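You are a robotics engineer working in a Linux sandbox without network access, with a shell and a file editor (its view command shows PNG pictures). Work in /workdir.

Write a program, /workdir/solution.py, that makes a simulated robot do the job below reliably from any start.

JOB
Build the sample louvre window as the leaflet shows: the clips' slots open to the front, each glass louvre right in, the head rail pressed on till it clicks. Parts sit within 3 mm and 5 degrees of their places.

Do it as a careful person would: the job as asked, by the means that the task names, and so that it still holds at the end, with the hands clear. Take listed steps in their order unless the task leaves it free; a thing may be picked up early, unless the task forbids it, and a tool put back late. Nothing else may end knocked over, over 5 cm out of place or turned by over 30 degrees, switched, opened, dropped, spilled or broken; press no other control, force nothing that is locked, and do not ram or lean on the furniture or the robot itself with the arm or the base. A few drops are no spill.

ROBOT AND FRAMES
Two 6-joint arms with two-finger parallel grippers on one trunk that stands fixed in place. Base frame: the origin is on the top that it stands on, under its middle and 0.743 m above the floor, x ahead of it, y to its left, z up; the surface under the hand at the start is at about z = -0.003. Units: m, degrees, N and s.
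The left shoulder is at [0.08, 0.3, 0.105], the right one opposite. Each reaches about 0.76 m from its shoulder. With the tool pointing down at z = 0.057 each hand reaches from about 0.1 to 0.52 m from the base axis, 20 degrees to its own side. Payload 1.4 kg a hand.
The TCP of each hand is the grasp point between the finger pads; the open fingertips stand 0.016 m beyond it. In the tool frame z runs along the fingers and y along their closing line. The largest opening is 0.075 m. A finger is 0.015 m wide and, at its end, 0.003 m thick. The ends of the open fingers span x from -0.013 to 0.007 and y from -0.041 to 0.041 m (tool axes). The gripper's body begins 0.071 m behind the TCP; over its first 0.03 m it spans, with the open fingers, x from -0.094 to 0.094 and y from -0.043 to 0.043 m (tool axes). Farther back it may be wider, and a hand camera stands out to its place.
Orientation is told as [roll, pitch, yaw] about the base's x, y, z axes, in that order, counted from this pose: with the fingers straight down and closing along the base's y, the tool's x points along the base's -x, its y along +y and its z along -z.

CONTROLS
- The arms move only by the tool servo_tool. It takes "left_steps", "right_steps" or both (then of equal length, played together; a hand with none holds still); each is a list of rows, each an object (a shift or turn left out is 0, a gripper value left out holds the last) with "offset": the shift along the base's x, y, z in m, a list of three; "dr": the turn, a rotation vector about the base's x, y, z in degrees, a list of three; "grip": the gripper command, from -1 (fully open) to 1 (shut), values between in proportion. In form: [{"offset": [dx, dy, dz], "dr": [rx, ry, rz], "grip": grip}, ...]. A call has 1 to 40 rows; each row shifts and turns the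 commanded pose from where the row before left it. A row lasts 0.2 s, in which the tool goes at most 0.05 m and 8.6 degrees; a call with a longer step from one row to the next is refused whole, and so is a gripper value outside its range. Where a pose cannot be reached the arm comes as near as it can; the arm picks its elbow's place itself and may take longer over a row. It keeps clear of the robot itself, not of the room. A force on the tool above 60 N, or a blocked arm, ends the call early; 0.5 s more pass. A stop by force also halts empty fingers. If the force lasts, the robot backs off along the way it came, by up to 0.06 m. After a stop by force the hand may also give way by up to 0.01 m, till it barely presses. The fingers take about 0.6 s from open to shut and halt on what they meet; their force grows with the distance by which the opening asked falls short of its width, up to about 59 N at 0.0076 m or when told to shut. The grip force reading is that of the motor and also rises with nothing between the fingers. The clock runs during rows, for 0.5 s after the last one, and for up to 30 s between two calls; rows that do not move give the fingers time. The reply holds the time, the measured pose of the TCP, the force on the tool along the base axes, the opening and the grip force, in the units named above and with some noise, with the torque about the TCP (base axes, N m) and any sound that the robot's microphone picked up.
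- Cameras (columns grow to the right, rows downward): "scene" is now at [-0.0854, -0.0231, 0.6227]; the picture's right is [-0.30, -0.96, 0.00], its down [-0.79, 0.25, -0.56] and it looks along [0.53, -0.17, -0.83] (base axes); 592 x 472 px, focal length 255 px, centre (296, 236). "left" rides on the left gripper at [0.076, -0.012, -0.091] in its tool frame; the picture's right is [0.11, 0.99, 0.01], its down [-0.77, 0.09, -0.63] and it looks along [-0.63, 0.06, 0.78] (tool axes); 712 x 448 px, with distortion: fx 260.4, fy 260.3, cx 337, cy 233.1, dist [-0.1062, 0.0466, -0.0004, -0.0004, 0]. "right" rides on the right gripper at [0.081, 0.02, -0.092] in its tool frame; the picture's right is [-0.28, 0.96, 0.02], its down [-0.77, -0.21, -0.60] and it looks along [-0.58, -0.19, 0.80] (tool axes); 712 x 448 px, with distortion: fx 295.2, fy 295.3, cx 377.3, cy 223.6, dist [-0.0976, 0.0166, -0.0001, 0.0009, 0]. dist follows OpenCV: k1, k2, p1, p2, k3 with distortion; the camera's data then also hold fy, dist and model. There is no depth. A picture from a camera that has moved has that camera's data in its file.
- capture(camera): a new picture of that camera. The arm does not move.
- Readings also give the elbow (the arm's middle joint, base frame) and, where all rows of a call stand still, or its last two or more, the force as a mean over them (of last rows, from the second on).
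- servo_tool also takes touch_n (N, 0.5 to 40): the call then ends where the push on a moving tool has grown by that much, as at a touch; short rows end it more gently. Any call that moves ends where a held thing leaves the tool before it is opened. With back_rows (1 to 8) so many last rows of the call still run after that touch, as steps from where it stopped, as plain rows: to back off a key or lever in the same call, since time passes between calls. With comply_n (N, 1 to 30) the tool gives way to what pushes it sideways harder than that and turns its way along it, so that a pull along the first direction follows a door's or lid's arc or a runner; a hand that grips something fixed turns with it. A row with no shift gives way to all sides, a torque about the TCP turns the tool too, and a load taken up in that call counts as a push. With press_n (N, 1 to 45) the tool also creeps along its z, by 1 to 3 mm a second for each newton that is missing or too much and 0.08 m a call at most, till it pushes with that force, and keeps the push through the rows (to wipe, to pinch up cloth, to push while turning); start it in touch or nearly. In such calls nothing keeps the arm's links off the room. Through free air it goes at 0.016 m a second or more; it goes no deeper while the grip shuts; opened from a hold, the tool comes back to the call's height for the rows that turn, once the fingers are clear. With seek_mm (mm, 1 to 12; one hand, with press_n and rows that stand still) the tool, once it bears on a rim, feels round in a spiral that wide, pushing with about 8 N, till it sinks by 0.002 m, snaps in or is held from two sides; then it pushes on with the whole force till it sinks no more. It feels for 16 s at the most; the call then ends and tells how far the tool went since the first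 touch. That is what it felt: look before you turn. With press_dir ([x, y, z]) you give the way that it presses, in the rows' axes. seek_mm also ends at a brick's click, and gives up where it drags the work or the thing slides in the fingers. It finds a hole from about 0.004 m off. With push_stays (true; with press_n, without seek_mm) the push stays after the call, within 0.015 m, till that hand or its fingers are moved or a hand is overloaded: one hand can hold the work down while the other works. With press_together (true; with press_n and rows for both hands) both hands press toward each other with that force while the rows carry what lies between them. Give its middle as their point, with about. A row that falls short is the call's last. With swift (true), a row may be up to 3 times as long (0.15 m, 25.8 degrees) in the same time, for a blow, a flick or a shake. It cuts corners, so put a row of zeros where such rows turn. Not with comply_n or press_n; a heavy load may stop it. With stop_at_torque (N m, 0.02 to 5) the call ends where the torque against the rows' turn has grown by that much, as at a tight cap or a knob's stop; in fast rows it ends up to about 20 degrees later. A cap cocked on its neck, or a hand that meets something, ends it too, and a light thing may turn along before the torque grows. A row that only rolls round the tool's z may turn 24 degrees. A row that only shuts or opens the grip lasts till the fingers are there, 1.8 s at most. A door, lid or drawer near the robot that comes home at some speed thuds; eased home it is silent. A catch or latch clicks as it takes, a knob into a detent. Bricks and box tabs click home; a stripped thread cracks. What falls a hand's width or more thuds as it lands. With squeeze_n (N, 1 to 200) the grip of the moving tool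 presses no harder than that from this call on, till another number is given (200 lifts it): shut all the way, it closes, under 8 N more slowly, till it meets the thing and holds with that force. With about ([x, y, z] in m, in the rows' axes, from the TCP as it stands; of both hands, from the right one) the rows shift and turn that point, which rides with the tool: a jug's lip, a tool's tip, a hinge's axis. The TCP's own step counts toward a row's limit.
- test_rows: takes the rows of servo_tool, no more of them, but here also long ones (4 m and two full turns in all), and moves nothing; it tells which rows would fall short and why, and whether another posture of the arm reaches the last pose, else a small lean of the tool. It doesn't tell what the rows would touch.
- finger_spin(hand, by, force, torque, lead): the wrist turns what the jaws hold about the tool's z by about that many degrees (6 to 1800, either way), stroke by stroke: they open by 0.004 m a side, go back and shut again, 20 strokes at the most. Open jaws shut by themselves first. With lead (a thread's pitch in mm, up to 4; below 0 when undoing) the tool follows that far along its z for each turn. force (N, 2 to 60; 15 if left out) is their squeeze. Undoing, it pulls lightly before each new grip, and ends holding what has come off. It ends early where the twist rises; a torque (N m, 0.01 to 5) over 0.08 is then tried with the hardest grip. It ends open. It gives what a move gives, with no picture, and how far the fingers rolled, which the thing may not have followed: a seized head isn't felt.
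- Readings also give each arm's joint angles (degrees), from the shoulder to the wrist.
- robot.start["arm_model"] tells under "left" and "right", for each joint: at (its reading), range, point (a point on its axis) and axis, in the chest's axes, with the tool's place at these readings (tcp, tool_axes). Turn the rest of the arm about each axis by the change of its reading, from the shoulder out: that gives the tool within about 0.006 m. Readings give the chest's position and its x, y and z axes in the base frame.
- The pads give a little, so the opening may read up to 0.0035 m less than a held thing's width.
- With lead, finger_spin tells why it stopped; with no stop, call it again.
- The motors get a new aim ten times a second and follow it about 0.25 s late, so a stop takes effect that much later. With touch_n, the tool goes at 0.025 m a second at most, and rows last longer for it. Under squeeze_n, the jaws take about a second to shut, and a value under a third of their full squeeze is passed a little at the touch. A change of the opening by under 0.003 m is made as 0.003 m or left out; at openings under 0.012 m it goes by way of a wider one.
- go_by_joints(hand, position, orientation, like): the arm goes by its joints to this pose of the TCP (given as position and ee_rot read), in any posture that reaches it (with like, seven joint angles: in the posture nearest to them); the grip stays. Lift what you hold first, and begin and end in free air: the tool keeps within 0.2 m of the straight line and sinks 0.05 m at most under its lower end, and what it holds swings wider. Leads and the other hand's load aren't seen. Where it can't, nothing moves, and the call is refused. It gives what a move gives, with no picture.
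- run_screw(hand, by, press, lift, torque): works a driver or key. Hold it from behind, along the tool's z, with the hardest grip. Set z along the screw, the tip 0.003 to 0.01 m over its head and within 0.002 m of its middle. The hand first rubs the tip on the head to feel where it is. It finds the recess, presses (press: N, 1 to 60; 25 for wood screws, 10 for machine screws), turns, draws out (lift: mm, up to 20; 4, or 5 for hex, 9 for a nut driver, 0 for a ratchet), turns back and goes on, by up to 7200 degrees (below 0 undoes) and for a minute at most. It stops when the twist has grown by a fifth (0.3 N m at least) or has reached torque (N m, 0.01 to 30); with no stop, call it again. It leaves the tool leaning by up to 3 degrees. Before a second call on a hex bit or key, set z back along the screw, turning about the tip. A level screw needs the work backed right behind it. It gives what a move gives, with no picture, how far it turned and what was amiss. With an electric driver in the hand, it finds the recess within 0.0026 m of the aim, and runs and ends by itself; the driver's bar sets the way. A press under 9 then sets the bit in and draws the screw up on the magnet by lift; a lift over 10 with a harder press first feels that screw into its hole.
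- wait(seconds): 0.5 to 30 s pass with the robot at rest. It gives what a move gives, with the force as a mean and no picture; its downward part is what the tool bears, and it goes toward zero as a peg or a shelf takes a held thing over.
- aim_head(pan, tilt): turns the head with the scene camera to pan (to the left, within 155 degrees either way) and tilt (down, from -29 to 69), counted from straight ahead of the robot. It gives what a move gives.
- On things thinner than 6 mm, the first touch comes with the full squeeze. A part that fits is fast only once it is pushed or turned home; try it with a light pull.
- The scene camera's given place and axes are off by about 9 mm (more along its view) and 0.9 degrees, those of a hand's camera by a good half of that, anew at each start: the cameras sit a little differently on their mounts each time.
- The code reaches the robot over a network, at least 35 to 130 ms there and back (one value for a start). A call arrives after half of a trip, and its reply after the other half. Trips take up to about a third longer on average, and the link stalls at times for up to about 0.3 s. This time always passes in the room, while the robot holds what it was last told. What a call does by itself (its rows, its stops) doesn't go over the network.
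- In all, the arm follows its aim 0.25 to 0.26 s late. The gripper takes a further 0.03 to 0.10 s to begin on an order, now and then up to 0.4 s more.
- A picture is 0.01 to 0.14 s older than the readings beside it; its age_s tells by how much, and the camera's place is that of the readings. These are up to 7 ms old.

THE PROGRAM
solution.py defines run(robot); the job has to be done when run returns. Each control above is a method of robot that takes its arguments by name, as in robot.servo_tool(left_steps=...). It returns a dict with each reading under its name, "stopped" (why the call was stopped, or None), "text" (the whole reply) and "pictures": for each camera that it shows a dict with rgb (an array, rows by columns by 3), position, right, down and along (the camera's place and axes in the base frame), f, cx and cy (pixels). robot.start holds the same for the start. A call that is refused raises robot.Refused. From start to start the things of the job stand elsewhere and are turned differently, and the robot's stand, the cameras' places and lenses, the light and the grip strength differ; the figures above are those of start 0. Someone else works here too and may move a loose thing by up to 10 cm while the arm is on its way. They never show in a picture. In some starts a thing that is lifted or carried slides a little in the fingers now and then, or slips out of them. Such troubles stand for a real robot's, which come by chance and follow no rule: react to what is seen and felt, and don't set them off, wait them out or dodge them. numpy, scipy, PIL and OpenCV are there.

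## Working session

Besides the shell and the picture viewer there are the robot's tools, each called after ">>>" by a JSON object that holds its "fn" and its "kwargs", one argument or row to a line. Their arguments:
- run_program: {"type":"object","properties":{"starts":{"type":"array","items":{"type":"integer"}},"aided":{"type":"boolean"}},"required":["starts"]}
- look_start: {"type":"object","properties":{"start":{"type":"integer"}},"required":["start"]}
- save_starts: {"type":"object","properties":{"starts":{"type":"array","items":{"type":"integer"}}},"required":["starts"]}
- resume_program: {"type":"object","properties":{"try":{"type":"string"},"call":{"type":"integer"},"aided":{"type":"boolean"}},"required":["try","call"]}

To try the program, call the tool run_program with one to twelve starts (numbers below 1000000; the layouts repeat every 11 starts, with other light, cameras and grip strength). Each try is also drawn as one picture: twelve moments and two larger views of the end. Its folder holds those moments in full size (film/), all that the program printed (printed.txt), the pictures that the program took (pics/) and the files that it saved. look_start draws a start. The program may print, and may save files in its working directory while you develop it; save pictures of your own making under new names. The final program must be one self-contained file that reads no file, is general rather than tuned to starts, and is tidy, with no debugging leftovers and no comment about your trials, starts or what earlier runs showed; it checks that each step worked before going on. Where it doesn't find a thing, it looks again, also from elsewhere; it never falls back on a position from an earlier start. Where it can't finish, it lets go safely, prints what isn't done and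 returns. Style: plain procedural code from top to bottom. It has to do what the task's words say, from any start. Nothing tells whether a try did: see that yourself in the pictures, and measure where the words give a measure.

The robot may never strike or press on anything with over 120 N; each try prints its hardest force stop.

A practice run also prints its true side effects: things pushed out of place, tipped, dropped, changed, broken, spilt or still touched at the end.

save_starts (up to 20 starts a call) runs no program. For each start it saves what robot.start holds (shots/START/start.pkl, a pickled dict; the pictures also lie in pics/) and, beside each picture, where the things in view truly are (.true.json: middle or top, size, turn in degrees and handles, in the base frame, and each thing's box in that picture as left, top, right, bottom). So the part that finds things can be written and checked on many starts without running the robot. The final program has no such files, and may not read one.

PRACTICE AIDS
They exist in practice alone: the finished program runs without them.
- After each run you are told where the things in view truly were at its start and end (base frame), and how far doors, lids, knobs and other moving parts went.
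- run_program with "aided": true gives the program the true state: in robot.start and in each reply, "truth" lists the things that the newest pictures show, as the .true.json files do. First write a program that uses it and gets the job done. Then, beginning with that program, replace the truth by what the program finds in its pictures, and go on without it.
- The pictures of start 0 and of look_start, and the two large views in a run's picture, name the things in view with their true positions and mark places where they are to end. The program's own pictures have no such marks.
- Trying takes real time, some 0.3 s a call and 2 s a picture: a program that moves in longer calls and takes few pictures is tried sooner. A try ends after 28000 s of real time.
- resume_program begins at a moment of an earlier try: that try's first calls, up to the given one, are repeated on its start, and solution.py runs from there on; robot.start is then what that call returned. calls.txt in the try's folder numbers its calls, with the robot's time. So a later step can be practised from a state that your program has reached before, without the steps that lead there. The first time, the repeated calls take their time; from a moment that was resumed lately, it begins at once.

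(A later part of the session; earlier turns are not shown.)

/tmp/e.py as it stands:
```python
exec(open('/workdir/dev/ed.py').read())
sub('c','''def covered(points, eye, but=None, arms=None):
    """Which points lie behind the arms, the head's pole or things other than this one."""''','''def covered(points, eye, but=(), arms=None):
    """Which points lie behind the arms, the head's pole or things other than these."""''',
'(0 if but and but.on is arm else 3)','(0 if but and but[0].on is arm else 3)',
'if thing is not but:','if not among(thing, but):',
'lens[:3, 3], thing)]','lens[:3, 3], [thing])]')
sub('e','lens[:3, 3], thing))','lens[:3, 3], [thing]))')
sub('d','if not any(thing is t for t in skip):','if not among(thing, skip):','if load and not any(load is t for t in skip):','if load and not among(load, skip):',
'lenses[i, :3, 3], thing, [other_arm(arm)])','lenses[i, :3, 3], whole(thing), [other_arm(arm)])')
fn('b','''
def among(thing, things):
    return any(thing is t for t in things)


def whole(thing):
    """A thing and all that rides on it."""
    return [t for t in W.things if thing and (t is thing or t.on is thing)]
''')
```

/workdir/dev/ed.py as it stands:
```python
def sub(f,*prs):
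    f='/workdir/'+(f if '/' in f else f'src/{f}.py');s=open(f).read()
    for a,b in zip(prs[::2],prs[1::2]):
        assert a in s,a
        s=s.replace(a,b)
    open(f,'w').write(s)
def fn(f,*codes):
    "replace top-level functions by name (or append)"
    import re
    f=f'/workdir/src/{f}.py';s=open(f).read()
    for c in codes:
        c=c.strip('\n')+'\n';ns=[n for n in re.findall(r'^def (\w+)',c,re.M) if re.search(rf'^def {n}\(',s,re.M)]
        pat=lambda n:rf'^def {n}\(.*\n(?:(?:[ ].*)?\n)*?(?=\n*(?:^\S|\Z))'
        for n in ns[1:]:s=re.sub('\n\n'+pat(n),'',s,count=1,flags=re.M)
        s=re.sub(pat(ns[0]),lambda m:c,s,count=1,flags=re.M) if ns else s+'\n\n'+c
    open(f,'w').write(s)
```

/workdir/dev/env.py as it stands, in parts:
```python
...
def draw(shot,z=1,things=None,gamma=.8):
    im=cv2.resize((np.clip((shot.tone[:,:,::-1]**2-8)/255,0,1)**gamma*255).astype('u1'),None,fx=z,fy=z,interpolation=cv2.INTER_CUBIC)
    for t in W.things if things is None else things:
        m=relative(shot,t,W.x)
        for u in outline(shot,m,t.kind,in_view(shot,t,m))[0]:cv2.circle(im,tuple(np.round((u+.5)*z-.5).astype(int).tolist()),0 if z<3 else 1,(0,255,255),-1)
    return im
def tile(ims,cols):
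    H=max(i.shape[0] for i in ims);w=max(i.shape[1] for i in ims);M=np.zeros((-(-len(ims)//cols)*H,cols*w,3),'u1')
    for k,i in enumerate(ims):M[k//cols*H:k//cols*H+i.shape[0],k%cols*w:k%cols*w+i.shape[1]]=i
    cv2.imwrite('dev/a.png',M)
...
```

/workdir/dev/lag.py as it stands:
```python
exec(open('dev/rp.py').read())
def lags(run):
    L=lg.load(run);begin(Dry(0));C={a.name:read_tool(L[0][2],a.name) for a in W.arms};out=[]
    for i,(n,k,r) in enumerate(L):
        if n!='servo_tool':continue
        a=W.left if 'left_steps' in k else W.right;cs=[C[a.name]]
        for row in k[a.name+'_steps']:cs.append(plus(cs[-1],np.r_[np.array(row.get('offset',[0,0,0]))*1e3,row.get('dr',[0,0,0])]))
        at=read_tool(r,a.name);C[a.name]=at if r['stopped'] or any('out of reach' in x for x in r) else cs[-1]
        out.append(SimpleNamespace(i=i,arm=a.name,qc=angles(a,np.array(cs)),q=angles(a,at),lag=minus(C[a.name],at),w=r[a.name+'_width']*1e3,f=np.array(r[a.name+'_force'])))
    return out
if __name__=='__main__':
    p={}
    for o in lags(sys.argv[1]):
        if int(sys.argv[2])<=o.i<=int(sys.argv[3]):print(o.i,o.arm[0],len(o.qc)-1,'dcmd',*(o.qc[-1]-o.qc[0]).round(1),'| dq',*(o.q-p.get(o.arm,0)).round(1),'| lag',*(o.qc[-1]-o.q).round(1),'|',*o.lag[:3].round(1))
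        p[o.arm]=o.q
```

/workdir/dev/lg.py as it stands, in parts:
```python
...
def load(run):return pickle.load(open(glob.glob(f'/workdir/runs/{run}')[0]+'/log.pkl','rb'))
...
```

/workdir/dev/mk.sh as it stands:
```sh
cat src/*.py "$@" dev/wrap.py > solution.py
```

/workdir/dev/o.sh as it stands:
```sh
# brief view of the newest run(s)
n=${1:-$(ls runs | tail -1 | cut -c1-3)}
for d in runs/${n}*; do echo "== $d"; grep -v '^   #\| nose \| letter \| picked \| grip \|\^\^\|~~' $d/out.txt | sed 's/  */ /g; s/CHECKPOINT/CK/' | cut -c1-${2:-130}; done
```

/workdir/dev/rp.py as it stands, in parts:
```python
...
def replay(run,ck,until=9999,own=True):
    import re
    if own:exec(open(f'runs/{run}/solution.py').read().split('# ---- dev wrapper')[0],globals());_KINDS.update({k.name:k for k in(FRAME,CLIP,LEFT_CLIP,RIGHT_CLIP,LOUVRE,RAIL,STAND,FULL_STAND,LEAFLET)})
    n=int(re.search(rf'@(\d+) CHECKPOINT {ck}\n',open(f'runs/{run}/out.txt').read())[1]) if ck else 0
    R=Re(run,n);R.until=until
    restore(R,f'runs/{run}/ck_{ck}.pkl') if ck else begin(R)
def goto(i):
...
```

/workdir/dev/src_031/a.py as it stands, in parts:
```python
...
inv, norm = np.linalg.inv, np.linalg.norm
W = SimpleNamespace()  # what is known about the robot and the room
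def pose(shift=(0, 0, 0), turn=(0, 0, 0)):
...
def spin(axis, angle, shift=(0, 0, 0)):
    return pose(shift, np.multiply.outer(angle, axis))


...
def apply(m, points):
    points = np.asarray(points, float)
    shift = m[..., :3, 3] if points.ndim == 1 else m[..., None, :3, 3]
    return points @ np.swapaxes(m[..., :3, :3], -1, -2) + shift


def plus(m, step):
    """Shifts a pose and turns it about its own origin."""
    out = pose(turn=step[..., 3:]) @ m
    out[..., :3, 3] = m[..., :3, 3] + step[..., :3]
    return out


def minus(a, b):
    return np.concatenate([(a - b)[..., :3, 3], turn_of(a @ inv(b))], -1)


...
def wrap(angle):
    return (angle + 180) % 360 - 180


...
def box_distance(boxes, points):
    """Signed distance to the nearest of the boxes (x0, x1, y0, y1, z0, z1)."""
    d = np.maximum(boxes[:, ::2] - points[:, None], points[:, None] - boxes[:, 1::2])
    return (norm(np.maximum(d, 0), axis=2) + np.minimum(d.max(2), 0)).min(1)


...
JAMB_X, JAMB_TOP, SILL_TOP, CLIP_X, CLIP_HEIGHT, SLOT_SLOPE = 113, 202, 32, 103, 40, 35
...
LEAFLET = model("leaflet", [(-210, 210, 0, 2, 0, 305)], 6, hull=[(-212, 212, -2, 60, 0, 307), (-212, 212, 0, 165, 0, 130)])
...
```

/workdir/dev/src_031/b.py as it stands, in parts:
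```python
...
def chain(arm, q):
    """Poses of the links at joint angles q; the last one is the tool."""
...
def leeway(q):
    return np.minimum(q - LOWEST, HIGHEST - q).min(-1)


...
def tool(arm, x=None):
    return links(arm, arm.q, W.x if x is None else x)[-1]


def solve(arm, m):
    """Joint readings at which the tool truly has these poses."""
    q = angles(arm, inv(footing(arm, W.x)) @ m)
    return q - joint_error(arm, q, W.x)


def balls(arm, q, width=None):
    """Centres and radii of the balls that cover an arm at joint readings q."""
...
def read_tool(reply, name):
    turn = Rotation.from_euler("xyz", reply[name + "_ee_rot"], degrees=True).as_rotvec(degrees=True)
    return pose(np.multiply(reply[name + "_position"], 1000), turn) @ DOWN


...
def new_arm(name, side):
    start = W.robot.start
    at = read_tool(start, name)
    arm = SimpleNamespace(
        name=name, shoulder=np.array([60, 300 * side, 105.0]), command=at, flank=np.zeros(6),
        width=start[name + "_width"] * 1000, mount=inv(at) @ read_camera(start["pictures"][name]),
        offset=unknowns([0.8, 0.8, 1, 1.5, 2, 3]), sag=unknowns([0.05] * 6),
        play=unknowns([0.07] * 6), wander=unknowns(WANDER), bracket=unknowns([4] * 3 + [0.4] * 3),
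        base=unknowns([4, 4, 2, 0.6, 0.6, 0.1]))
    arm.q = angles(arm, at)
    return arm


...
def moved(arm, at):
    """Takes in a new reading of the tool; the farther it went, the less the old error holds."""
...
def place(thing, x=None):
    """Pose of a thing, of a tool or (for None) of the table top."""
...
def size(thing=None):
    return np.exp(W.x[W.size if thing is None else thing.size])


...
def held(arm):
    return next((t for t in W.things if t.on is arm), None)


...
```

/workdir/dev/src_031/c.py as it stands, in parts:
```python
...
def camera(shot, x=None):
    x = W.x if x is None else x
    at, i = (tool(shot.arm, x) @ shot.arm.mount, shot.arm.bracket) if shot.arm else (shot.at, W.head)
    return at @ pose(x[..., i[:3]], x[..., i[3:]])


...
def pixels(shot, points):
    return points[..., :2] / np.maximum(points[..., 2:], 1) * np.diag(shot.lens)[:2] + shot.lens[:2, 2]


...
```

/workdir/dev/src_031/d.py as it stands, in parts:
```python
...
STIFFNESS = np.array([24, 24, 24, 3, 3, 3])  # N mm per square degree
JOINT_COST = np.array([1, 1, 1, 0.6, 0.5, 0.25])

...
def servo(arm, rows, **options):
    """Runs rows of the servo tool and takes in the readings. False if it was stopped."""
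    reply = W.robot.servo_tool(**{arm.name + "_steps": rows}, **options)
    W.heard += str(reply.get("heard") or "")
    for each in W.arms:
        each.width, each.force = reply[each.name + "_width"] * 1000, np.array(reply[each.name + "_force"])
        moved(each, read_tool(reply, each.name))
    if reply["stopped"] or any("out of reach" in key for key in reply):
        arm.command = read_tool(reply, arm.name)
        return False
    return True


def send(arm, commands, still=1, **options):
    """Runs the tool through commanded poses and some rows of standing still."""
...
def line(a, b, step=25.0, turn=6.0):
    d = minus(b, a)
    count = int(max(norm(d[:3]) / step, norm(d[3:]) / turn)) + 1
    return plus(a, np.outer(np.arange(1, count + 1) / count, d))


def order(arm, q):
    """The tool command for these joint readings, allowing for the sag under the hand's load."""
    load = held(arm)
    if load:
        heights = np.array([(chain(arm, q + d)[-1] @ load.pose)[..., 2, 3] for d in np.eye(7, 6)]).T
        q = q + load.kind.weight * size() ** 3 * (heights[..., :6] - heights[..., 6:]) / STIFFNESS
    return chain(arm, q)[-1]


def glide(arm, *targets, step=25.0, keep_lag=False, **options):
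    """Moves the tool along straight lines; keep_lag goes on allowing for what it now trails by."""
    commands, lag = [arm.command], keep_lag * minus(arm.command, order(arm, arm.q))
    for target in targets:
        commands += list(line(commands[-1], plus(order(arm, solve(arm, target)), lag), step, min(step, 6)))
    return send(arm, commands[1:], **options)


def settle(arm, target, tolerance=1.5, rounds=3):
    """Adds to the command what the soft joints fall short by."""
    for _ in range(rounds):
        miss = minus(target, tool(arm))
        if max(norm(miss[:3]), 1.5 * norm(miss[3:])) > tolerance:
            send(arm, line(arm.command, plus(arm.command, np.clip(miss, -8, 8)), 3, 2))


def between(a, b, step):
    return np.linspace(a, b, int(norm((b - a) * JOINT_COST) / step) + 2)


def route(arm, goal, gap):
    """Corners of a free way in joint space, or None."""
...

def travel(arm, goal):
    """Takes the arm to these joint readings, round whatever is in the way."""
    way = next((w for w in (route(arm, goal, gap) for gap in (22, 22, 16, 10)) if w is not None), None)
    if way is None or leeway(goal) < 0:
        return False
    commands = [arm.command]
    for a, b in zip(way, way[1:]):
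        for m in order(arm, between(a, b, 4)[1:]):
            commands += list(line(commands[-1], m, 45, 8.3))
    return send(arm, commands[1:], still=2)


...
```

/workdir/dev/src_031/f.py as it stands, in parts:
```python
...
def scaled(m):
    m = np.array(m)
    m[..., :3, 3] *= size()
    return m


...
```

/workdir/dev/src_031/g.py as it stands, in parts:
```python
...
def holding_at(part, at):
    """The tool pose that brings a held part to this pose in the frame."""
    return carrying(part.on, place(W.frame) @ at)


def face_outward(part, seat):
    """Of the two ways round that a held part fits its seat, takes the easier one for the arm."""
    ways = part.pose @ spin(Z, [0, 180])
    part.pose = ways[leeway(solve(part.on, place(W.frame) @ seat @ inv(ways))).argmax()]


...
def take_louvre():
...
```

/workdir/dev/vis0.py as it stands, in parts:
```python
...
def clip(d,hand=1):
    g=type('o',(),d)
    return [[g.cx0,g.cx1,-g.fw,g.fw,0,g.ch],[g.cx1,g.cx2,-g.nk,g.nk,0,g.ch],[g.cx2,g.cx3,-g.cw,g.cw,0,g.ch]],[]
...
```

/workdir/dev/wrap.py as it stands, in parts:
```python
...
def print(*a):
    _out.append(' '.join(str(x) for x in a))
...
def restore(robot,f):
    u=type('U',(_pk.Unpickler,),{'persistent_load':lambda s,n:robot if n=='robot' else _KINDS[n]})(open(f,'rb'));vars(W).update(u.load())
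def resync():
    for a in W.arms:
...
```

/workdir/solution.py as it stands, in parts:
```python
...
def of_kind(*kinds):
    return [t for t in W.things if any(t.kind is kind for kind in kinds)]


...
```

```bash
cd /workdir && cat dev/sim.py dev/lg.py dev/mont.py; ls runs/028_start45 | head -30
```

```text
# ideal robot: planning only.  usage: sim.py layouts...   (>=100: random variation)
exec(open('dev/env.py').read())
V=len(sys.argv)==2
def note(*a):
    if V and a[0] not in('picked','grip','proud','seated') :print('  ',*a)
    N[a[0]]=N.get(a[0],0)+1
def take(arm):return True
def observe(*a):return True
def holds(*a):return True
def search(t):
    if t is W.rail:
        g=W.raked;e=apply(g[0],[(113*size(),0,0),(-113*size(),0,0)]);e=e if g[1]>0 else e[::-1];d=(place(t)-g[0])[:3,3]/.6
        for i in range(20):e[0]+=d/20;e[1]=e[0]+(e[1]-e[0])/norm(e[1]-e[0])*226*size()
        put(t,None,resting(RAIL,e.mean(0)[:2],np.degrees(np.arctan2(*(e[1]-e[0])[1::-1]))),loose(1,1))
_ap=approach
def approach(arm,t,g,o):W.raked=place(t),g[0,3];return _ap(arm,t,g,o)
_send=send
def set_opening(arm,width):W.robot.r[arm.name+'_width']=(width or 30)/1e3;_send(arm,[])
def send(arm,commands,still=1,**o):
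    if len(commands):
        l=leeway(angles(arm,np.array(commands))).min();N['rows']=N.get('rows',0)+len(commands)
        if l<-.5:print('   LIMIT',round(l,1),[f.name for f in __import__('traceback').extract_stack()[1:-1]])
    W.heard+='click'
    return _send(arm,commands,still,**o)
def setup(s):
    begin(Dry(s%11));tr=truth(s%11+22);tr=tr if len(tr)==15+1 else truth(s%11);rng=np.random.default_rng(s)
    f=[t for t in tr if 'frame' in t['name']][0];k=f['size'][0]/.29
    if s>=100:k=min(k*1.03,rng.uniform(.92,1.08))
    W.x[W.size]=np.log(k);W.x[W.table]=rng.uniform(-6,6);raise_arms();W.unseen=-50
    kinds=list(rng.permutation([LEFT_CLIP,RIGHT_CLIP]*4))
    for t in tr:
        kind={'louvre frame':FRAME,'left blade clip':LEFT_CLIP,'right blade clip':RIGHT_CLIP,'head rail':RAIL,'blade stand':STAND}.get(t['name']);p=np.array(t['centre'][:2])*1e3;yaw=t['yaw']+180*(kind is RIGHT_CLIP)
        if s>=100:
            if 'clip' in t['name']:kind=kinds.pop();yaw=rng.uniform(0,360)
            if kind is FRAME:yaw+=180*rng.integers(2)
            p+=rng.normal(0,3,2)
        if kind:new_thing(kind,None,resting(kind,p,yaw),loose(1,1))
        if t['name']=='leaflet':
            k=t['size'][0]/.421;l=new_thing(LEAFLET,None,place(None)@spin(Z,yaw,(*p,0))@spin(X,-30,(0,-95.5*k,0)),loose(1,1));l.size=unknowns([.02])[0];W.x[l.size]=np.log(k)
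    W.frame,W.stand,W.rail=(of_kind(k)[0] for k in(FRAME,STAND,RAIL));W.front=1
    src=open('src/e.py').read();exec('if 1:\n'+src[src.index('    if W.front < 0'):].split('\n\n\n')[0],globals())
def job():
    turn_frame()
    for level in range(4):
        fit_clip(LEFT_CLIP,level);rest(W.left);fit_clip(RIGHT_CLIP,level);rest(W.left);fit_louvre(level);rest(W.left);N['level']=level+1
    fit_rail()
if __name__=='__main__':
  for s in map(int,sys.argv[1:]):
    N={};t0=time.time();setup(s)
    try:job();r='ok'
    except Trouble as e:r=e
    print(s,r,{k:v for k,v in N.items() if k in('level','shift','drag','rake','rows')},round(time.time()-t0),'s',flush=True)
# lg.py run a b : brief log of calls a..b ; pics(run) maps call -> picture file
import pickle,sys,glob,numpy as np
def load(run):return pickle.load(open(glob.glob(f'/workdir/runs/{run}')[0]+'/log.pkl','rb'))
def pics(run):
    L=load(run);fs=sorted(glob.glob(f'/workdir/runs/{run}/pics/*.png'),key=lambda f:int(f.split('/')[-1].split('_')[0]))
    c=[i for i,l in enumerate(L) if l[0]=='capture'];return dict(zip(c[::-1],fs[::-1]))
if __name__=='__main__':
    L=load(sys.argv[1])
    if sys.argv[2]=='p':
        P=pics(sys.argv[1]);print(*[P[int(i)] for i in sys.argv[3:]]);sys.exit()
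    for i in range(int(sys.argv[2]),int(sys.argv[3])+1,int(sys.argv[4]) if len(sys.argv)>4 else 1):
        n,k,r=L[i]
        if n=='capture':print(i,'cap',k['camera'][0]);continue
        a='left' if 'left_steps' in k else 'right'
        print(i,a[0],len(k.get(a+'_steps',[])),*np.round(np.array(r[a+'_position'])*1e3).astype(int),'|',*np.round(r[a+'_ee_rot']).astype(int),'| F',*np.round(r[a+'_force']).astype(int),'w',round(r[a+'_width']*1e3,1),r.get('heard') or '')
import sys,cv2,numpy as np
# usage: mont.py out cols scale rot180 files...
out,cols,sc,rot=sys.argv[1],int(sys.argv[2]),float(sys.argv[3]),int(sys.argv[4])
ims=[]
for f in sys.argv[5:]:
    i=cv2.imread(f)
    if rot and 'scene' not in f:i=i[::-1,::-1].copy()
    i=cv2.resize(i,None,fx=sc,fy=sc,interpolation=cv2.INTER_CUBIC if sc>1 else cv2.INTER_AREA)
    cv2.putText(i,f.split('/')[-1][:-4],(3,12),0,.4,(0,255,255),1)
    ims.append(i)
H=max(i.shape[0] for i in ims);W=max(i.shape[1] for i in ims)
rows=-(-len(ims)//cols);M=np.zeros((rows*H,cols*W,3),np.uint8)
for k,i in enumerate(ims):M[k//cols*H:k//cols*H+i.shape[0],k%cols*W:k%cols*W+i.shape[1]]=i
cv2.imwrite(out,M)
calls.txt
ck_G0.pkl
ck_G1.pkl
ck_G2.pkl
ck_G3.pkl
ck_L0.pkl
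ck_L1.pkl
ck_L2.pkl
ck_L3.pkl
ck_R0.pkl
ck_R1.pkl
ck_R2.pkl
ck_R3.pkl
ck_frame.pkl
ck_survey.pkl
film
film.png
log.pkl
out.txt
pics
printed.txt
solution.py
```

```bash
cd /workdir && cat > dev/f1.py <<'E'
__name__='x'
exec(open('dev/lag.py').read())
def loadv(q):
    upper, fore, hand = np.radians(np.cumsum(q[..., 1:4], -1) - (0, 90, 180)).T
    wrist = 0.2 * np.cos(hand) - 1.3 * np.sin(hand)
    elbow = wrist + 4.8 * np.cos(fore) + 1.2 * np.sin(fore)
    return np.array([0 * hand, elbow + 8.3 * np.sin(upper), elbow, wrist, np.cos(np.radians(q[...,4]))*np.cos(hand), 0 * hand]).T
for run in ('028_start45','028_start47','028_start48','028_start53','024_start33'):
    O=lags(run)
    for arm in('left','right'):
        o=[x for x in O if x.arm==arm and len(x.qc)>3]
        s=''
        for j in range(6):
            A=[];b=[]
            for x in o:
                d=np.diff(x.qc[:,j]);d=d[abs(np.diff(x.qc,axis=0)).sum(1)>1e-6]
                if len(d)>1 and abs(d[-1])>.5 and d[-1]*d[-2]>0 and abs(np.diff(x.qc,axis=0)).max()>2 and (x.w>50 or arm=='left' and x.w>15):
                    A.append([np.sign(d[-1]),1,loadv(x.q)[j]]);b.append(x.qc[-1,j]-x.q[j])
            A=np.array(A);b=np.array(b);w=np.ones(len(b))
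            for _ in range(5):
                c=np.linalg.lstsq(A*w[:,None],b*w,rcond=None)[0];r=b-A@c;w=1/np.sqrt(1+(r/.2)**2)
            s+='| %.2f %5.2f %6.3f s%.2f '%(*c,1.48*np.median(abs(r)))
        print(run[-2:],arm[0],s)
E
python dev/f1.py
```

```text
45 l | 0.15  0.00  0.000 s0.23 | 0.32  0.50 -0.071 s0.36 | 0.17 -0.90  0.163 s0.42 | 0.36  0.27 -0.296 s0.27 | 0.28 -0.09 -0.278 s0.20 | 0.24  0.02  0.000 s0.21 
45 r | 0.13  0.29  0.000 s0.19 | 0.50  1.04 -0.146 s0.69 | 0.82  5.96 -1.416 s1.41 | 0.78  1.00  1.512 s1.57 | 0.29  0.14 -0.218 s0.24 | 0.31  0.28  0.000 s0.30 
47 l | 0.32  0.26  0.000 s0.26 | 0.42  0.23 -0.071 s0.26 | 0.18  0.06  0.040 s0.24 | 0.28 -0.31  0.109 s0.20 | 0.18  0.10 -0.268 s0.29 | 0.22  0.13  0.000 s0.14 
47 r | 0.15  0.05  0.000 s0.51 | 0.26  0.07  0.007 s0.31 | 0.47  7.69 -1.408 s0.55 | 0.30 -0.23 -0.016 s0.48 | 0.20  0.07 -0.367 s0.23 | 0.33  0.15  0.000 s0.48 
48 l | 0.20  0.08  0.000 s0.21 | 0.31  0.37 -0.051 s0.33 | 0.26  0.51 -0.128 s0.49 | 0.18 -0.13  0.250 s0.37 | 0.36 -0.03  0.018 s0.31 | 0.12  0.11  0.000 s0.31 
48 r | 0.28  0.05  0.000 s0.39 | 0.38 -0.60 -0.031 s0.50 | 0.15  6.28 -1.075 s1.06 | 0.41 -0.11  0.248 s0.30 | 0.34  0.13  0.058 s0.23 | 0.19 -0.07  0.000 s0.55 
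53 l | 0.14 -0.30  0.000 s0.27 | 0.33  0.26 -0.030 s0.18 | 0.26  0.69 -0.166 s0.32 | 0.22 -0.09  0.116 s0.20 | 0.27 -0.33 -0.403 s0.17 | 0.20 -0.22  0.000 s0.19 
53 r | 0.02  0.10  0.000 s0.17 | 0.31  0.11  0.006 s0.27 | -0.11 -1.41  0.348 s0.53 | 0.42 -0.24 -0.686 s0.49 | 0.47  0.11  0.632 s0.24 | 0.33 -0.05  0.000 s0.28 
33 l | 0.07  0.29  0.000 s0.10 | 0.30  0.76 -0.087 s0.07 | -0.02 -2.77  0.400 s0.47 | 0.48  0.70 -0.629 s0.10 | -3.25 -2.79 -17.237 s0.24 | 0.44  0.03  0.000 s0.16 
33 r | -0.15  0.15  0.000 s0.00 | 0.31 -0.26  0.186 s0.51 | 1.54 -3.85  0.491 s2.22 | 0.13 -0.43 -0.252 s0.14 | -0.04  0.32 -0.045 s0.00 | 0.67  0.75  0.000 s0.14 
```

```bash
cd /workdir && cat > dev/f2.py <<'E'
import numpy as np,cv2
d=np.load('dev/id.npz');C,Q=d['C'],d['Q'];print(C.shape)
C,Q=C[-71:],Q[-71:]
e=C[1:]-Q[:-1];lag=C[1:]-Q[1:]
im=np.full((640,1200,3),255,'u1')
for j in range(6):
    ox,oy=200+j%3*400,160+j//3*320
    cv2.line(im,(ox-190,oy),(ox+190,oy),(180,)*3);cv2.line(im,(ox,oy-150),(ox,oy+150),(180,)*3)
    for k in(-.5,.5):cv2.line(im,(ox-190,int(oy-k*160)),(ox+190,int(oy-k*160)),(225,)*3)
    for k in(-2,-1,1,2):cv2.line(im,(ox+k*65,oy-150),(ox+k*65,oy+150),(225,)*3)
    for a,b in zip(e[:,j],lag[:,j]):cv2.circle(im,(int(ox+a*65),int(oy-b*160)),2,(200,0,0),-1)
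cv2.imwrite('dev/a.png',im)
E
python dev/f2.py
```

```text
(140, 6)
```

View /workdir/dev/a.png

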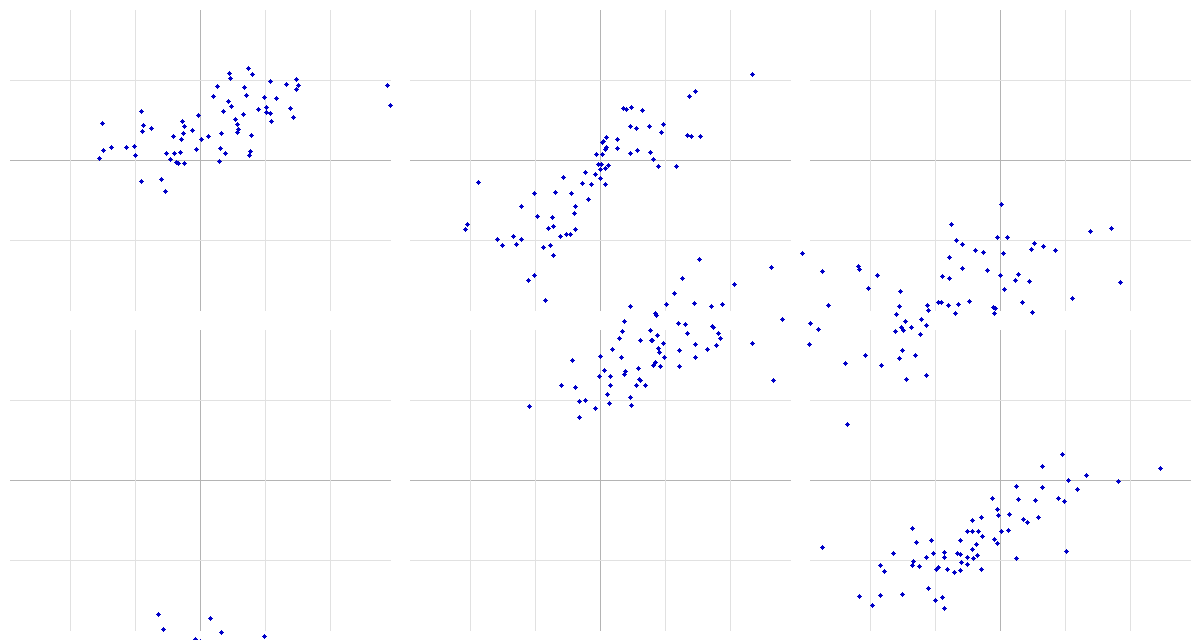

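```bash
cd /workdir && cat > /tmp/e.py <<'E'
exec(open('dev/ed.py').read())
sub('d','JOINT_COST =','FRICTION = np.array([0.17, 0.33, 0.3, 0.33, 0.25, 0.25])  # what each joint trails by as it moves\nJOINT_COST =')
sub('b','command=at, flank=np.zeros(6),\n        width','command=at, flank=np.zeros(6), trim=np.zeros(6),\n        width')
fn('d','''
def order(arm, q):
    """The tool command for these joint readings, allowing for the sag under the hand's load."""
    load = held(arm)
    if load:
        heights = np.array([(chain(arm, q + d)[-1] @ load.pose)[..., 2, 3] for d in np.eye(7, 6)]).T
        q = q + load.kind.weight * size() ** 3 * (heights[..., :6] - heights[..., 6:]) / STIFFNESS
    return chain(arm, q + arm.trim)[-1]


def follow(arm, way, **options):
    """Takes the arm through these joint readings, leading each joint by what it trails by."""
    commands, lead = [arm.command], np.zeros(6)
    for q, change in zip(way, np.diff(np.r_[[arm.q], way], axis=0)):
        lead = np.clip(lead + change / 0.15, -1, 1)
        commands += list(line(commands[-1], order(arm, q + lead * FRICTION), 45, 8.3))
    return send(arm, commands[1:], **options)
''','''
def glide(arm, *targets, step=25.0, **options):
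    """Moves the tool along straight lines."""
    poses = [tool(arm)]
    for target in targets:
        poses += list(line(poses[-1], target, step, min(step, 6)))
    return follow(arm, solve(arm, np.array(poses[1:])), **options)
''','''
def settle(arm, target, tolerance=1.5, rounds=3):
    """After a move to a target in free air: adds to the commands what the soft joints fall short by."""
    for left in range(rounds, -1, -1):
        miss = minus(target, tool(arm))
        arm.trim = arm.trim + 0.5 * np.clip(solve(arm, target) - arm.q, -1.5, 1.5)
        if not left or max(norm(miss[:3]), 1.5 * norm(miss[3:])) < tolerance:
            return
        glide(arm, target, step=4)
''','''
def travel(arm, goal):
    """Takes the arm to these joint readings, round whatever is in the way."""
    way = next((w for w in (route(arm, goal, gap) for gap in (22, 22, 16, 10)) if w is not None), None)
    if way is None or leeway(goal) < 0:
        return False
    if not follow(arm, np.concatenate([between(a, b, 4)[1:] for a, b in zip(way, way[1:])]), still=2):
        return False
    arm.trim = arm.trim + 0.6 * np.clip(goal - arm.q, -1.5, 1.5)
    return True
''')
E
python /tmp/e.py; cat > dev/t5.py <<'E'


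def oglide(arm, *targets, step=25.0, keep_lag=False, **options):
    commands, lag = [arm.command], keep_lag * minus(arm.command, order(arm, arm.q))
    for target in targets:
        commands += list(line(commands[-1], plus(order(arm, solve(arm, target)), lag), step, min(step, 6)))
    return send(arm, commands[1:], **options)
def osettle(arm, target, tolerance=1.5, rounds=3):
    for _ in range(rounds):
        miss = minus(target, tool(arm))
        if max(norm(miss[:3]), 1.5 * norm(miss[3:])) > tolerance:
            send(arm, line(arm.command, plus(arm.command, np.clip(miss, -8, 8)), 3, 2))
def run(robot):
    restore(robot,'/workdir/runs/028_start45/ck_R2.pkl')
    arm, louvre = W.left, take_louvre();corner=np.array([97.7, 0, -35]) * size()
    seat = scaled(spin(X, 90 - SLOT_SLOPE, (0, 13.9, 112 + 5.7)) @ pose(Z * 35))
    face_outward(louvre, seat)
    def at(out, lead=0, gap=0, up=0, twist=0):
        turn = np.degrees(np.array([0, lead, -twist]) / (2 * corner[0]))
        return seat @ pose(corner + (-gap, up, 70+out * size()), turn) @ pose(-corner)
    def err(m):
        d=inv(place(W.frame)@m)@place(louvre);return np.r_[apply(d,corner)-corner,(apply(d,corner*(-1,1,1))-corner*(-1,1,1))[1]]
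    gap,up=2.5,-2.5
    far,near,nearest,*feel=[at(out, 14, gap, up) for out in (78, 62, 57, 44)]+ [at(44, 14, gap, 4), at(37, 16, gap, 3), at(37, 16, -2, 0, -2.5), at(37, 7, -2, 0, -2.5),at(37, 7, -2, 0, 2.5), at(32, 0, -1, 0, 1.5)]
    H=lambda m:holding_at(louvre,m)
    travel(arm,solve(arm,H(far)))
    for mode in(0,1,2):
        E=[];F=[]
        for k in(1,1,1,1,2,3,4,5,6,7):
            if mode==0:
                osettle(arm,H(far),3,2);oglide(arm,H(near),step=5,keep_lag=True);osettle(arm,H(nearest),.8);E.append(err(nearest))
                oglide(arm,*H(np.repeat(feel[:k],4,0)),step=2,keep_lag=True);F.append(err(feel[k-1]));oglide(arm,H(far),step=4)
            else:
                settle(arm,H(far),3,1);glide(arm,H(near),step=5);settle(arm,H(near),3,0);glide(arm,H(nearest),step=5);settle(arm,H(nearest),1.2,3 if mode==1 else 0);E.append(err(nearest))
                glide(arm,*H(np.repeat(feel[:k],4,0)),step=2);F.append(err(feel[k-1]));glide(arm,H(far),step=4)
        print(mode,np.sqrt(np.mean(np.square(E),0)),np.sqrt(np.mean(np.square(F),0)),arm.trim);print(np.array(F).T.round(1))
E
python - <<'E'
exec(open('/workdir/dev/ed.py').read())
sub('dev/wrap.py',"vars(W).update(u.load())","vars(W).update(u.load())\n    for a in W.arms:vars(a).setdefault('trim',np.zeros(6))")
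E
sh dev/mk.sh dev/t5.py
```

```text
(no output)
```

>>> {"fn": "resume_program", "kwargs": {
  "try": "028_start45",
  "call": 322
}}

```text
start 45: the program ran to its end; ended at 1041 s after 168 calls; force stops 0; side effects: lv blade2 is still touched; picture: runs/032_start45/film.png
truly, at the start (base frame, m): louvre frame middle [0.349, -0.213, 0.093], turned 141.0 degrees; left blade clip middle [0.62, -0.27, 0.017], turned 45.0 degrees; right blade clip middle [0.699, -0.33, 0.017], turned -64.0 degrees; glass louvre middle [0.239, 0.205, 0.039], turned 141.0 degrees; left blade clip middle [0.352, 0.044, 0.017], turned -70.0 degrees; right blade clip middle [0.211, 0.011, 0.017], turned 125.0 degrees; glass louvre middle [0.217, 0.177, 0.039], turned 141.0 degrees; left blade clip middle [0.541, -0.288, 0.017], turned -176.0 degrees; right blade clip middle [0.205, -0.112, 0.017], turned 156.0 degrees; glass louvre middle [0.195, 0.15, 0.039], turned 141.0 degrees; left blade clip middle [0.105, -0.019, 0.017], turned 157.0 degrees; right blade clip middle [0.627, -0.396, 0.017], turned 139.0 degrees; glass louvre middle [0.173, 0.122, 0.039], turned 141.0 degrees; head rail middle [0.737, -0.149, 0.01], turned -73.0 degrees; blade stand middle [0.206, 0.163, 0.011], turned 141.0 degrees; leaflet middle [0.493, -0.552, 0.142], turned 141.0 degrees
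truly, at the end (base frame, m): louvre frame middle [0.386, -0.17, 0.093], turned -159.0 degrees; left blade clip middle [0.62, -0.27, 0.017], turned 45.0 degrees; right blade clip middle [0.699, -0.33, 0.017], turned -64.0 degrees; glass louvre middle [0.383, -0.158, 0.089], turned -159.0 degrees; left blade clip middle [0.476, -0.136, 0.084], turned -159.0 degrees; right blade clip middle [0.297, -0.205, 0.121], turned -159.0 degrees; glass louvre middle [0.382, -0.158, 0.052], turned -159.0 degrees; right blade clip middle [0.297, -0.206, 0.084], turned -159.0 degrees; glass louvre middle [0.336, -0.043, 0.208], turned -156.0 degrees; left blade clip middle [0.475, -0.136, 0.121], turned -159.0 degrees; right blade clip middle [0.297, -0.206, 0.047], turned -159.0 degrees; glass louvre middle [0.173, 0.122, 0.039], turned 141.0 degrees; head rail middle [0.737, -0.149, 0.01], turned -73.0 degrees; blade stand middle [0.206, 0.163, 0.011], turned 141.0 degrees; leaflet middle [0.493, -0.552, 0.142], turned 141.0 degrees
```

```bash
cd /workdir && sh dev/o.sh
```

```text
== runs/032_start45
0 [0.44 1.72 0.95 1.4 ] [0.89 2.85 1.82 3.16] [ 0.13 0.16 -0.01 0.33 0. 0.04]
[[ 0.2 -0.5 -0.4 -1.2 -1.4 0.6 -1.6 0.6 0.2 0.9]
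 [-3.5 0.4 3.5 3.4 -0.6 -3.2 -4. -0.5 3.5 -2.5]
 [ 2.4 -0.8 2.9 1.2 2.7 1.6 -1.6 0.6 -2.1 0.3]
 [-3.9 0.3 3.5 3.5 -0.8 -4.5 -4.1 -2.3 3. -2.7]]
1 [0.47 0.58 0.64 0.61] [1.29 1.7 0.67 1.77] [ 0.35 0.49 -0.48 1.06 0.03 0.35]
[[-2.1 -0.8 -0.9 -0.3 0.5 -0.9 -0.4 -0.9 -2.8 0.8]
 [-0.3 1. 0.9 1. -0.5 2.1 2.1 -3.4 -2.3 0.2]
 [ 1.3 0.4 0.9 -0.9 -0.2 -0.7 0.2 -0.4 -0.4 -0.3]
 [-0.6 1.5 1.2 1.2 -0.8 2.4 1.7 -3. -2.7 0.4]]
2 [0.93 1.24 0.52 1.37] [0.8 1.56 0.37 1.91] [0.48 0.53 0. 0.47 0.16 0.74]
[[-0.3 -0.2 -1.3 -0.4 0.5 -0.6 -0.7 0.4 0.7 1.6]
 [ 3.6 1.4 1.9 -0. -0.2 0.4 1.8 -1.4 0.4 -0.1]
 [ 0.5 0.7 0.1 0.1 0.1 -0.4 -0.3 0.4 -0.1 -0.3]
 [ 3.8 2.4 2. 0. 0.2 0.6 2.8 -1.9 0.5 0.3]]
cpu 3 real 347 calls 169
```

```bash
cd /workdir && sed -n '/CHECKPOINT G3/,$p' runs/028_start45/out.txt | grep -v '^   #\|cands' | sed 's/  */ /g' | cut -c1-170 | head -14; grep -h CHECKPOINT runs/028_start4[58]/out.txt | grep G3; python dev/lg.py 028_start45 519 548
```

```text
 @519 CHECKPOINT G3
 @519 rake head rail False [ 739.67 -145.5 13.17] 14 [-97.14 3.49 24.04] [ 6.76 70.25 30.34 26.39 85.47 -63.01]
 !! 523 ['the right forearm leant on something, up to 16 N']
 !! 524 ['the right forearm leant on something, up to 4 N']
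 !! 525 ['the right forearm leant on something, up to 5 N']
 @529 search head rail [ 625.53 -171.49 13.18]
 @530 found [ 711.86 -143.02 13.29] [-132.53 -121.8 -0.02]
 @530 rake head rail False [ 711.86 -143.02 13.29] 14 [-97.57 -0.57 -21.61] [ 7.74 64.54 32.48 45.22 86.6 -63.84]
 @540 search head rail [ 585.68 -167.75 13.26]
 @544 found [ 557.92 -201.25 13.1 ] [ 0. -0. 51.14]
 @547 search head rail [ 557.92 -201.25 13.1 ]
 @551 found [ 569.63 -198.65 17.96] [83.79 38.8 38.81]
 @551 rake head rail False [ 569.63 -198.65 17.96] 14 [-95.12 30.79 4.34] [ 2.97 29.38 84.81 43.12 86.95 -6.89]
 @561 search head rail [ 454.87 -221.46 17.86]
  @519 CHECKPOINT G3
  @510 CHECKPOINT G3
519 l 18 312 229 362 | -2 -53 -14 | F 0 0 -1 w 26.2 
520 r 1 316 -158 271 | 28 10 -76 | F 0 0 -2 w 0.0 
521 r 28 736 -251 75 | -49 -24 83 | F -5 -1 0 w 0.0 
522 cap r
523 r 6 768 -256 50 | -51 -24 83 | F -6 -2 1 w 0.0 
524 r 5 766 -255 48 | -52 -23 83 | F 7 0 2 w 0.0 
525 r 5 758 -249 50 | -49 -24 83 | F 0 -2 2 w 0.0 
526 r 1 758 -249 50 | -49 -24 83 | F 0 -1 3 w 0.0 
527 r 30 585 -281 22 | -54 -24 86 | F 4 1 1 w 0.0 
528 r 1 585 -281 22 | -54 -24 86 | F 3 1 1 w 0.0 
529 r 7 549 -292 68 | -49 -24 83 | F 4 0 -1 w 0.0 
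530 cap l
531 r 1 549 -292 68 | -49 -24 83 | F 2 1 0 w 0.0 
532 r 28 684 -251 80 | -34 -18 79 | F -4 -1 -1 w 0.0 
533 cap r
534 r 6 692 -240 47 | -36 -19 79 | F -9 -1 1 w 0.0 
535 r 3 692 -239 48 | -35 -18 79 | F 4 0 2 w 0.0 
536 r 3 692 -238 48 | -35 -18 79 | F 5 -1 3 w 0.0 
537 r 1 692 -238 48 | -35 -18 79 | F 4 -1 2 w 0.0 
538 r 31 527 -282 35 | -42 -19 81 | F 3 1 4 w 0.0 
539 r 1 527 -282 35 | -42 -19 81 | F 2 1 4 w 0.0 
540 r 7 482 -291 72 | -34 -17 78 | F -2 1 -3 w 0.0 
541 cap l
542 cap r
543 r 40 546 -230 118 | 17 34 -90 | F -3 1 -1 w 0.0 
544 cap r
545 r 1 546 -230 118 | 17 34 -90 | F -3 1 0 w 55.2 
546 r 24 544 -224 57 | -1 -44 51 | F 2 0 0 w 55.2 
547 cap r
548 cap l
```

```bash
cd /workdir && cat > /tmp/r.py <<'E'
exec(open('dev/rp.py').read())
replay('028_start45','G3',own=False)
goto(522);R=W.robot;a=W.right
for i in(523,524,525):
    r=R.all[i][2];moved(a,read_tool(r,'right'));c,rad=balls(a,a.q);print(a.q,tool(a)[:3,3],r['right_elbow'])
    for t in W.things:
        d=box_distance(t.kind.hull*size(t),apply(inv(place(t)),c))-rad
        if d.min()<60 and i==523:print(t.kind.name,d.argmin(),d.min().round(),c[d.argmin()])
    d=c[:,2]-rad;print('table',d[:-36][4:].argmin()+4,d[4:-36].min(),c[-37])
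l=of_kind(LEAFLET)[0];print(apply(place(l),l.kind.corners*size(l))[[0,1,4,5]])
print(R.all[523][2]['text'][:600])
E
python /tmp/r.py; python dev/mont.py dev/a.png 2 0.8 0 $(python dev/lg.py 028_start45 p 522 530)
```

```text
[  5.71  70.2   31.29  23.31  85.56 -63.18] [ 772.41 -251.2    38.88] [0.3271, -0.273, 0.195]
frame 6 15.0 [ 298.8  -274.91  179.28]
head rail 43 0.0 [ 781.42 -252.75   26.99]
right clip 6 21.0 [ 298.8  -274.91  179.28]
right clip 5 46.0 [ 261.4  -279.    165.69]
right clip 6 9.0 [ 298.8  -274.91  179.28]
louvre 6 53.0 [ 298.8  -274.91  179.28]
louvre 7 30.0 [ 339.94 -270.41  194.24]
table 42 39.70988216314921 [ 674.39 -338.83   58.71]
[  6.04  68.78  34.75  20.95  86.62 -63.55] [ 771.   -254.02   37.1 ] [0.3249, -0.2721, 0.2009]
table 42 38.75264510521377 [ 672.01 -340.35   57.75]
[  6.25  69.49  30.65  27.35  85.22 -63.56] [ 763.15 -248.92   39.87] [0.3259, -0.271, 0.1981]
table 42 45.90166757359718 [ 666.99 -337.27   64.9 ]
[[ 751.28 -605.52    1.42]
 [ 653.38 -734.84  282.35]
 [ 395.13 -335.9     1.42]
 [ 297.23 -465.21  282.35]]
time_s: 1014.2
left_position: [0.3119, 0.2294, 0.3618]
left_ee_rot: [-1.6, -53.0, -14.2]
left_force: [-0.2, 0.2, -1.1]
left_wrist_torque: [-0.04, -0.02, -0.05]
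left_width: 0.0262
left_gripper_force: 0.0
left_joint angles: [14.9, -20.2, 0.0, 75.6, 71.6, 88.9, 0.4]
left_elbow: [-0.009, 0.3182, 0.3529]
right_position: [0.7676, -0.2556, 0.0495]
right_ee_rot: [-51.4, -24.2, 83.0]
right_force: [-5.8, -1.5, 1.1]
right_wrist_torque: [0.03, -0.06, 0.04]
right_width: 0.0
right_gripper_force: 41.7
right_joint angles: [5.7, 70.0, 0.0, 31.6, 23.1, 85.5, -63.2]
right_elbow: [0.3271, -0.273, 0.195]
right joi
```

View /workdir/dev/a.png

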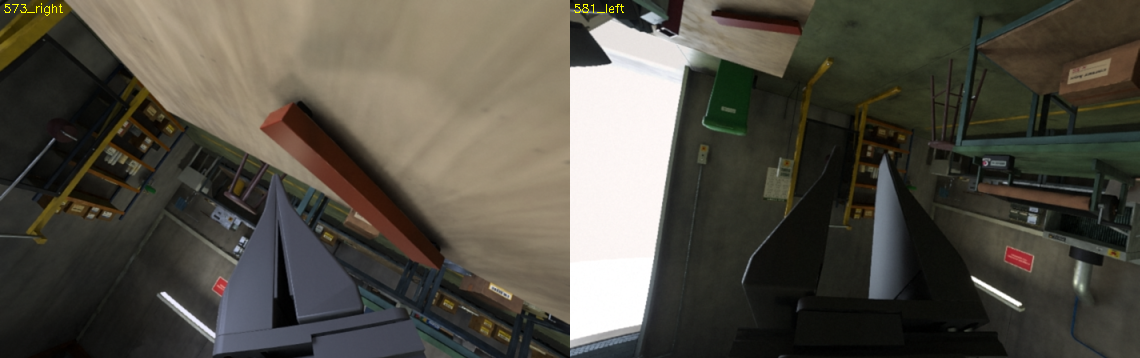

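```bash
cd /workdir && cat > /tmp/r.py <<'E'
exec(open('dev/rp.py').read())
replay('028_start45','frame',own=False)
R=W.robot;a=W.right;best=[]
for i in range(len(R.log),519):
    n,k,r=R.all[i]
    if n=='servo_tool':
        for e in W.arms:moved(e,read_tool(r,e.name))
    elif n=='capture' and k['camera']=='left':
        cam=tool(W.left)@W.left.mount;c,rad=balls(a,a.q);p=apply(inv(cam),c[7])
        if p[2]>0 and abs(p[0]/p[2])<1 and abs(p[1]/p[2])<.6:best.append((round(norm(p)),i))
print(sorted(best)[:12])
ims=[]
replay('028_start45','frame',own=False);a=W.right
for i in sorted([b[1] for b in sorted(best)[:12:6]]):
    s=goto(i);z=3;im=draw(s,z,[],.5);c,rad=balls(a,a.q);p=apply(inv(camera(s)),c);u=pixels(s,p)*z
    for k in range(3,18):cv2.circle(im,tuple(u[k].astype(int).tolist()),int(rad[k]/p[k,2]*s.lens[0,0]*z),(0,255,255))
    ims.append(cv2.getRectSubPix(im,(600,600),(int(u[8,0]),int(u[8,1])))[::-1,::-1])
tile(ims,2)
E
python /tmp/r.py
```

```text
[]Traceback (most recent call last):
  File "/tmp/r.py", line 18, in <module>
    tile(ims,2)
    ~~~~^^^^^^^
  File "<string>", line 20, in tile
ValueError: max() iterable argument is empty
```

View /workdir/dev/a.png

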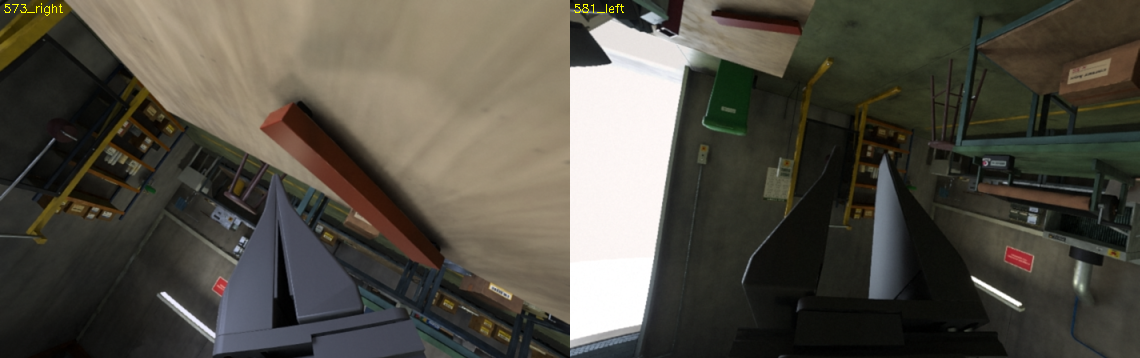

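```bash
cd /workdir && cat > /tmp/r.py <<'E'
exec(open('dev/rp.py').read())
ims=[]
for run in('028_start45','028_start48','028_start53'):
    replay(run,None,own=False)
    R=W.robot;a=W.right;best=[]
    for i in range(1,len(R.all)):
        n,k,r=R.all[i]
        if n=='servo_tool':
            for e in W.arms:moved(e,read_tool(r,e.name))
        elif n=='capture' and k['camera']=='left':
            cam=tool(W.left)@W.left.mount;c,rad=balls(a,a.q);p=apply(inv(cam),c[6])
            if p[2]>0 and abs(p[0]/p[2])<1.1 and abs(p[1]/p[2])<.7:best.append((round(norm(p)),i))
    print(sorted(best)[:4])
    if not best:continue
    replay(run,None,own=False);a=W.right
    s=goto(min(best)[1]);z=2.5;im=draw(s,z,[],.5);c,rad=balls(a,a.q);p=apply(inv(camera(s)),c);u=pixels(s,p)*z
    for k in range(3,18):cv2.circle(im,tuple(u[k].astype(int).tolist()),int(abs(rad[k]/p[k,2]*s.lens[0,0]*z)),(0,255,255))
    ims.append(cv2.getRectSubPix(im,(500,500),(int(u[6,0]),int(u[6,1])))[::-1,::-1])
tile(ims,3)
E
python /tmp/r.py; ls runs/028_start45/film
```

```text
[]
[(458, 288), (458, 295), (461, 292)]
[(648, 12), (709, 16)]
00_0s.png
01_51s.png
02_160s.png
03_269s.png
04_430s.png
05_660s.png
06_1006s.png
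07_1237s.png
08_1409s.png
09_1629s.png
10_2022s.png
11_2260s.png
```

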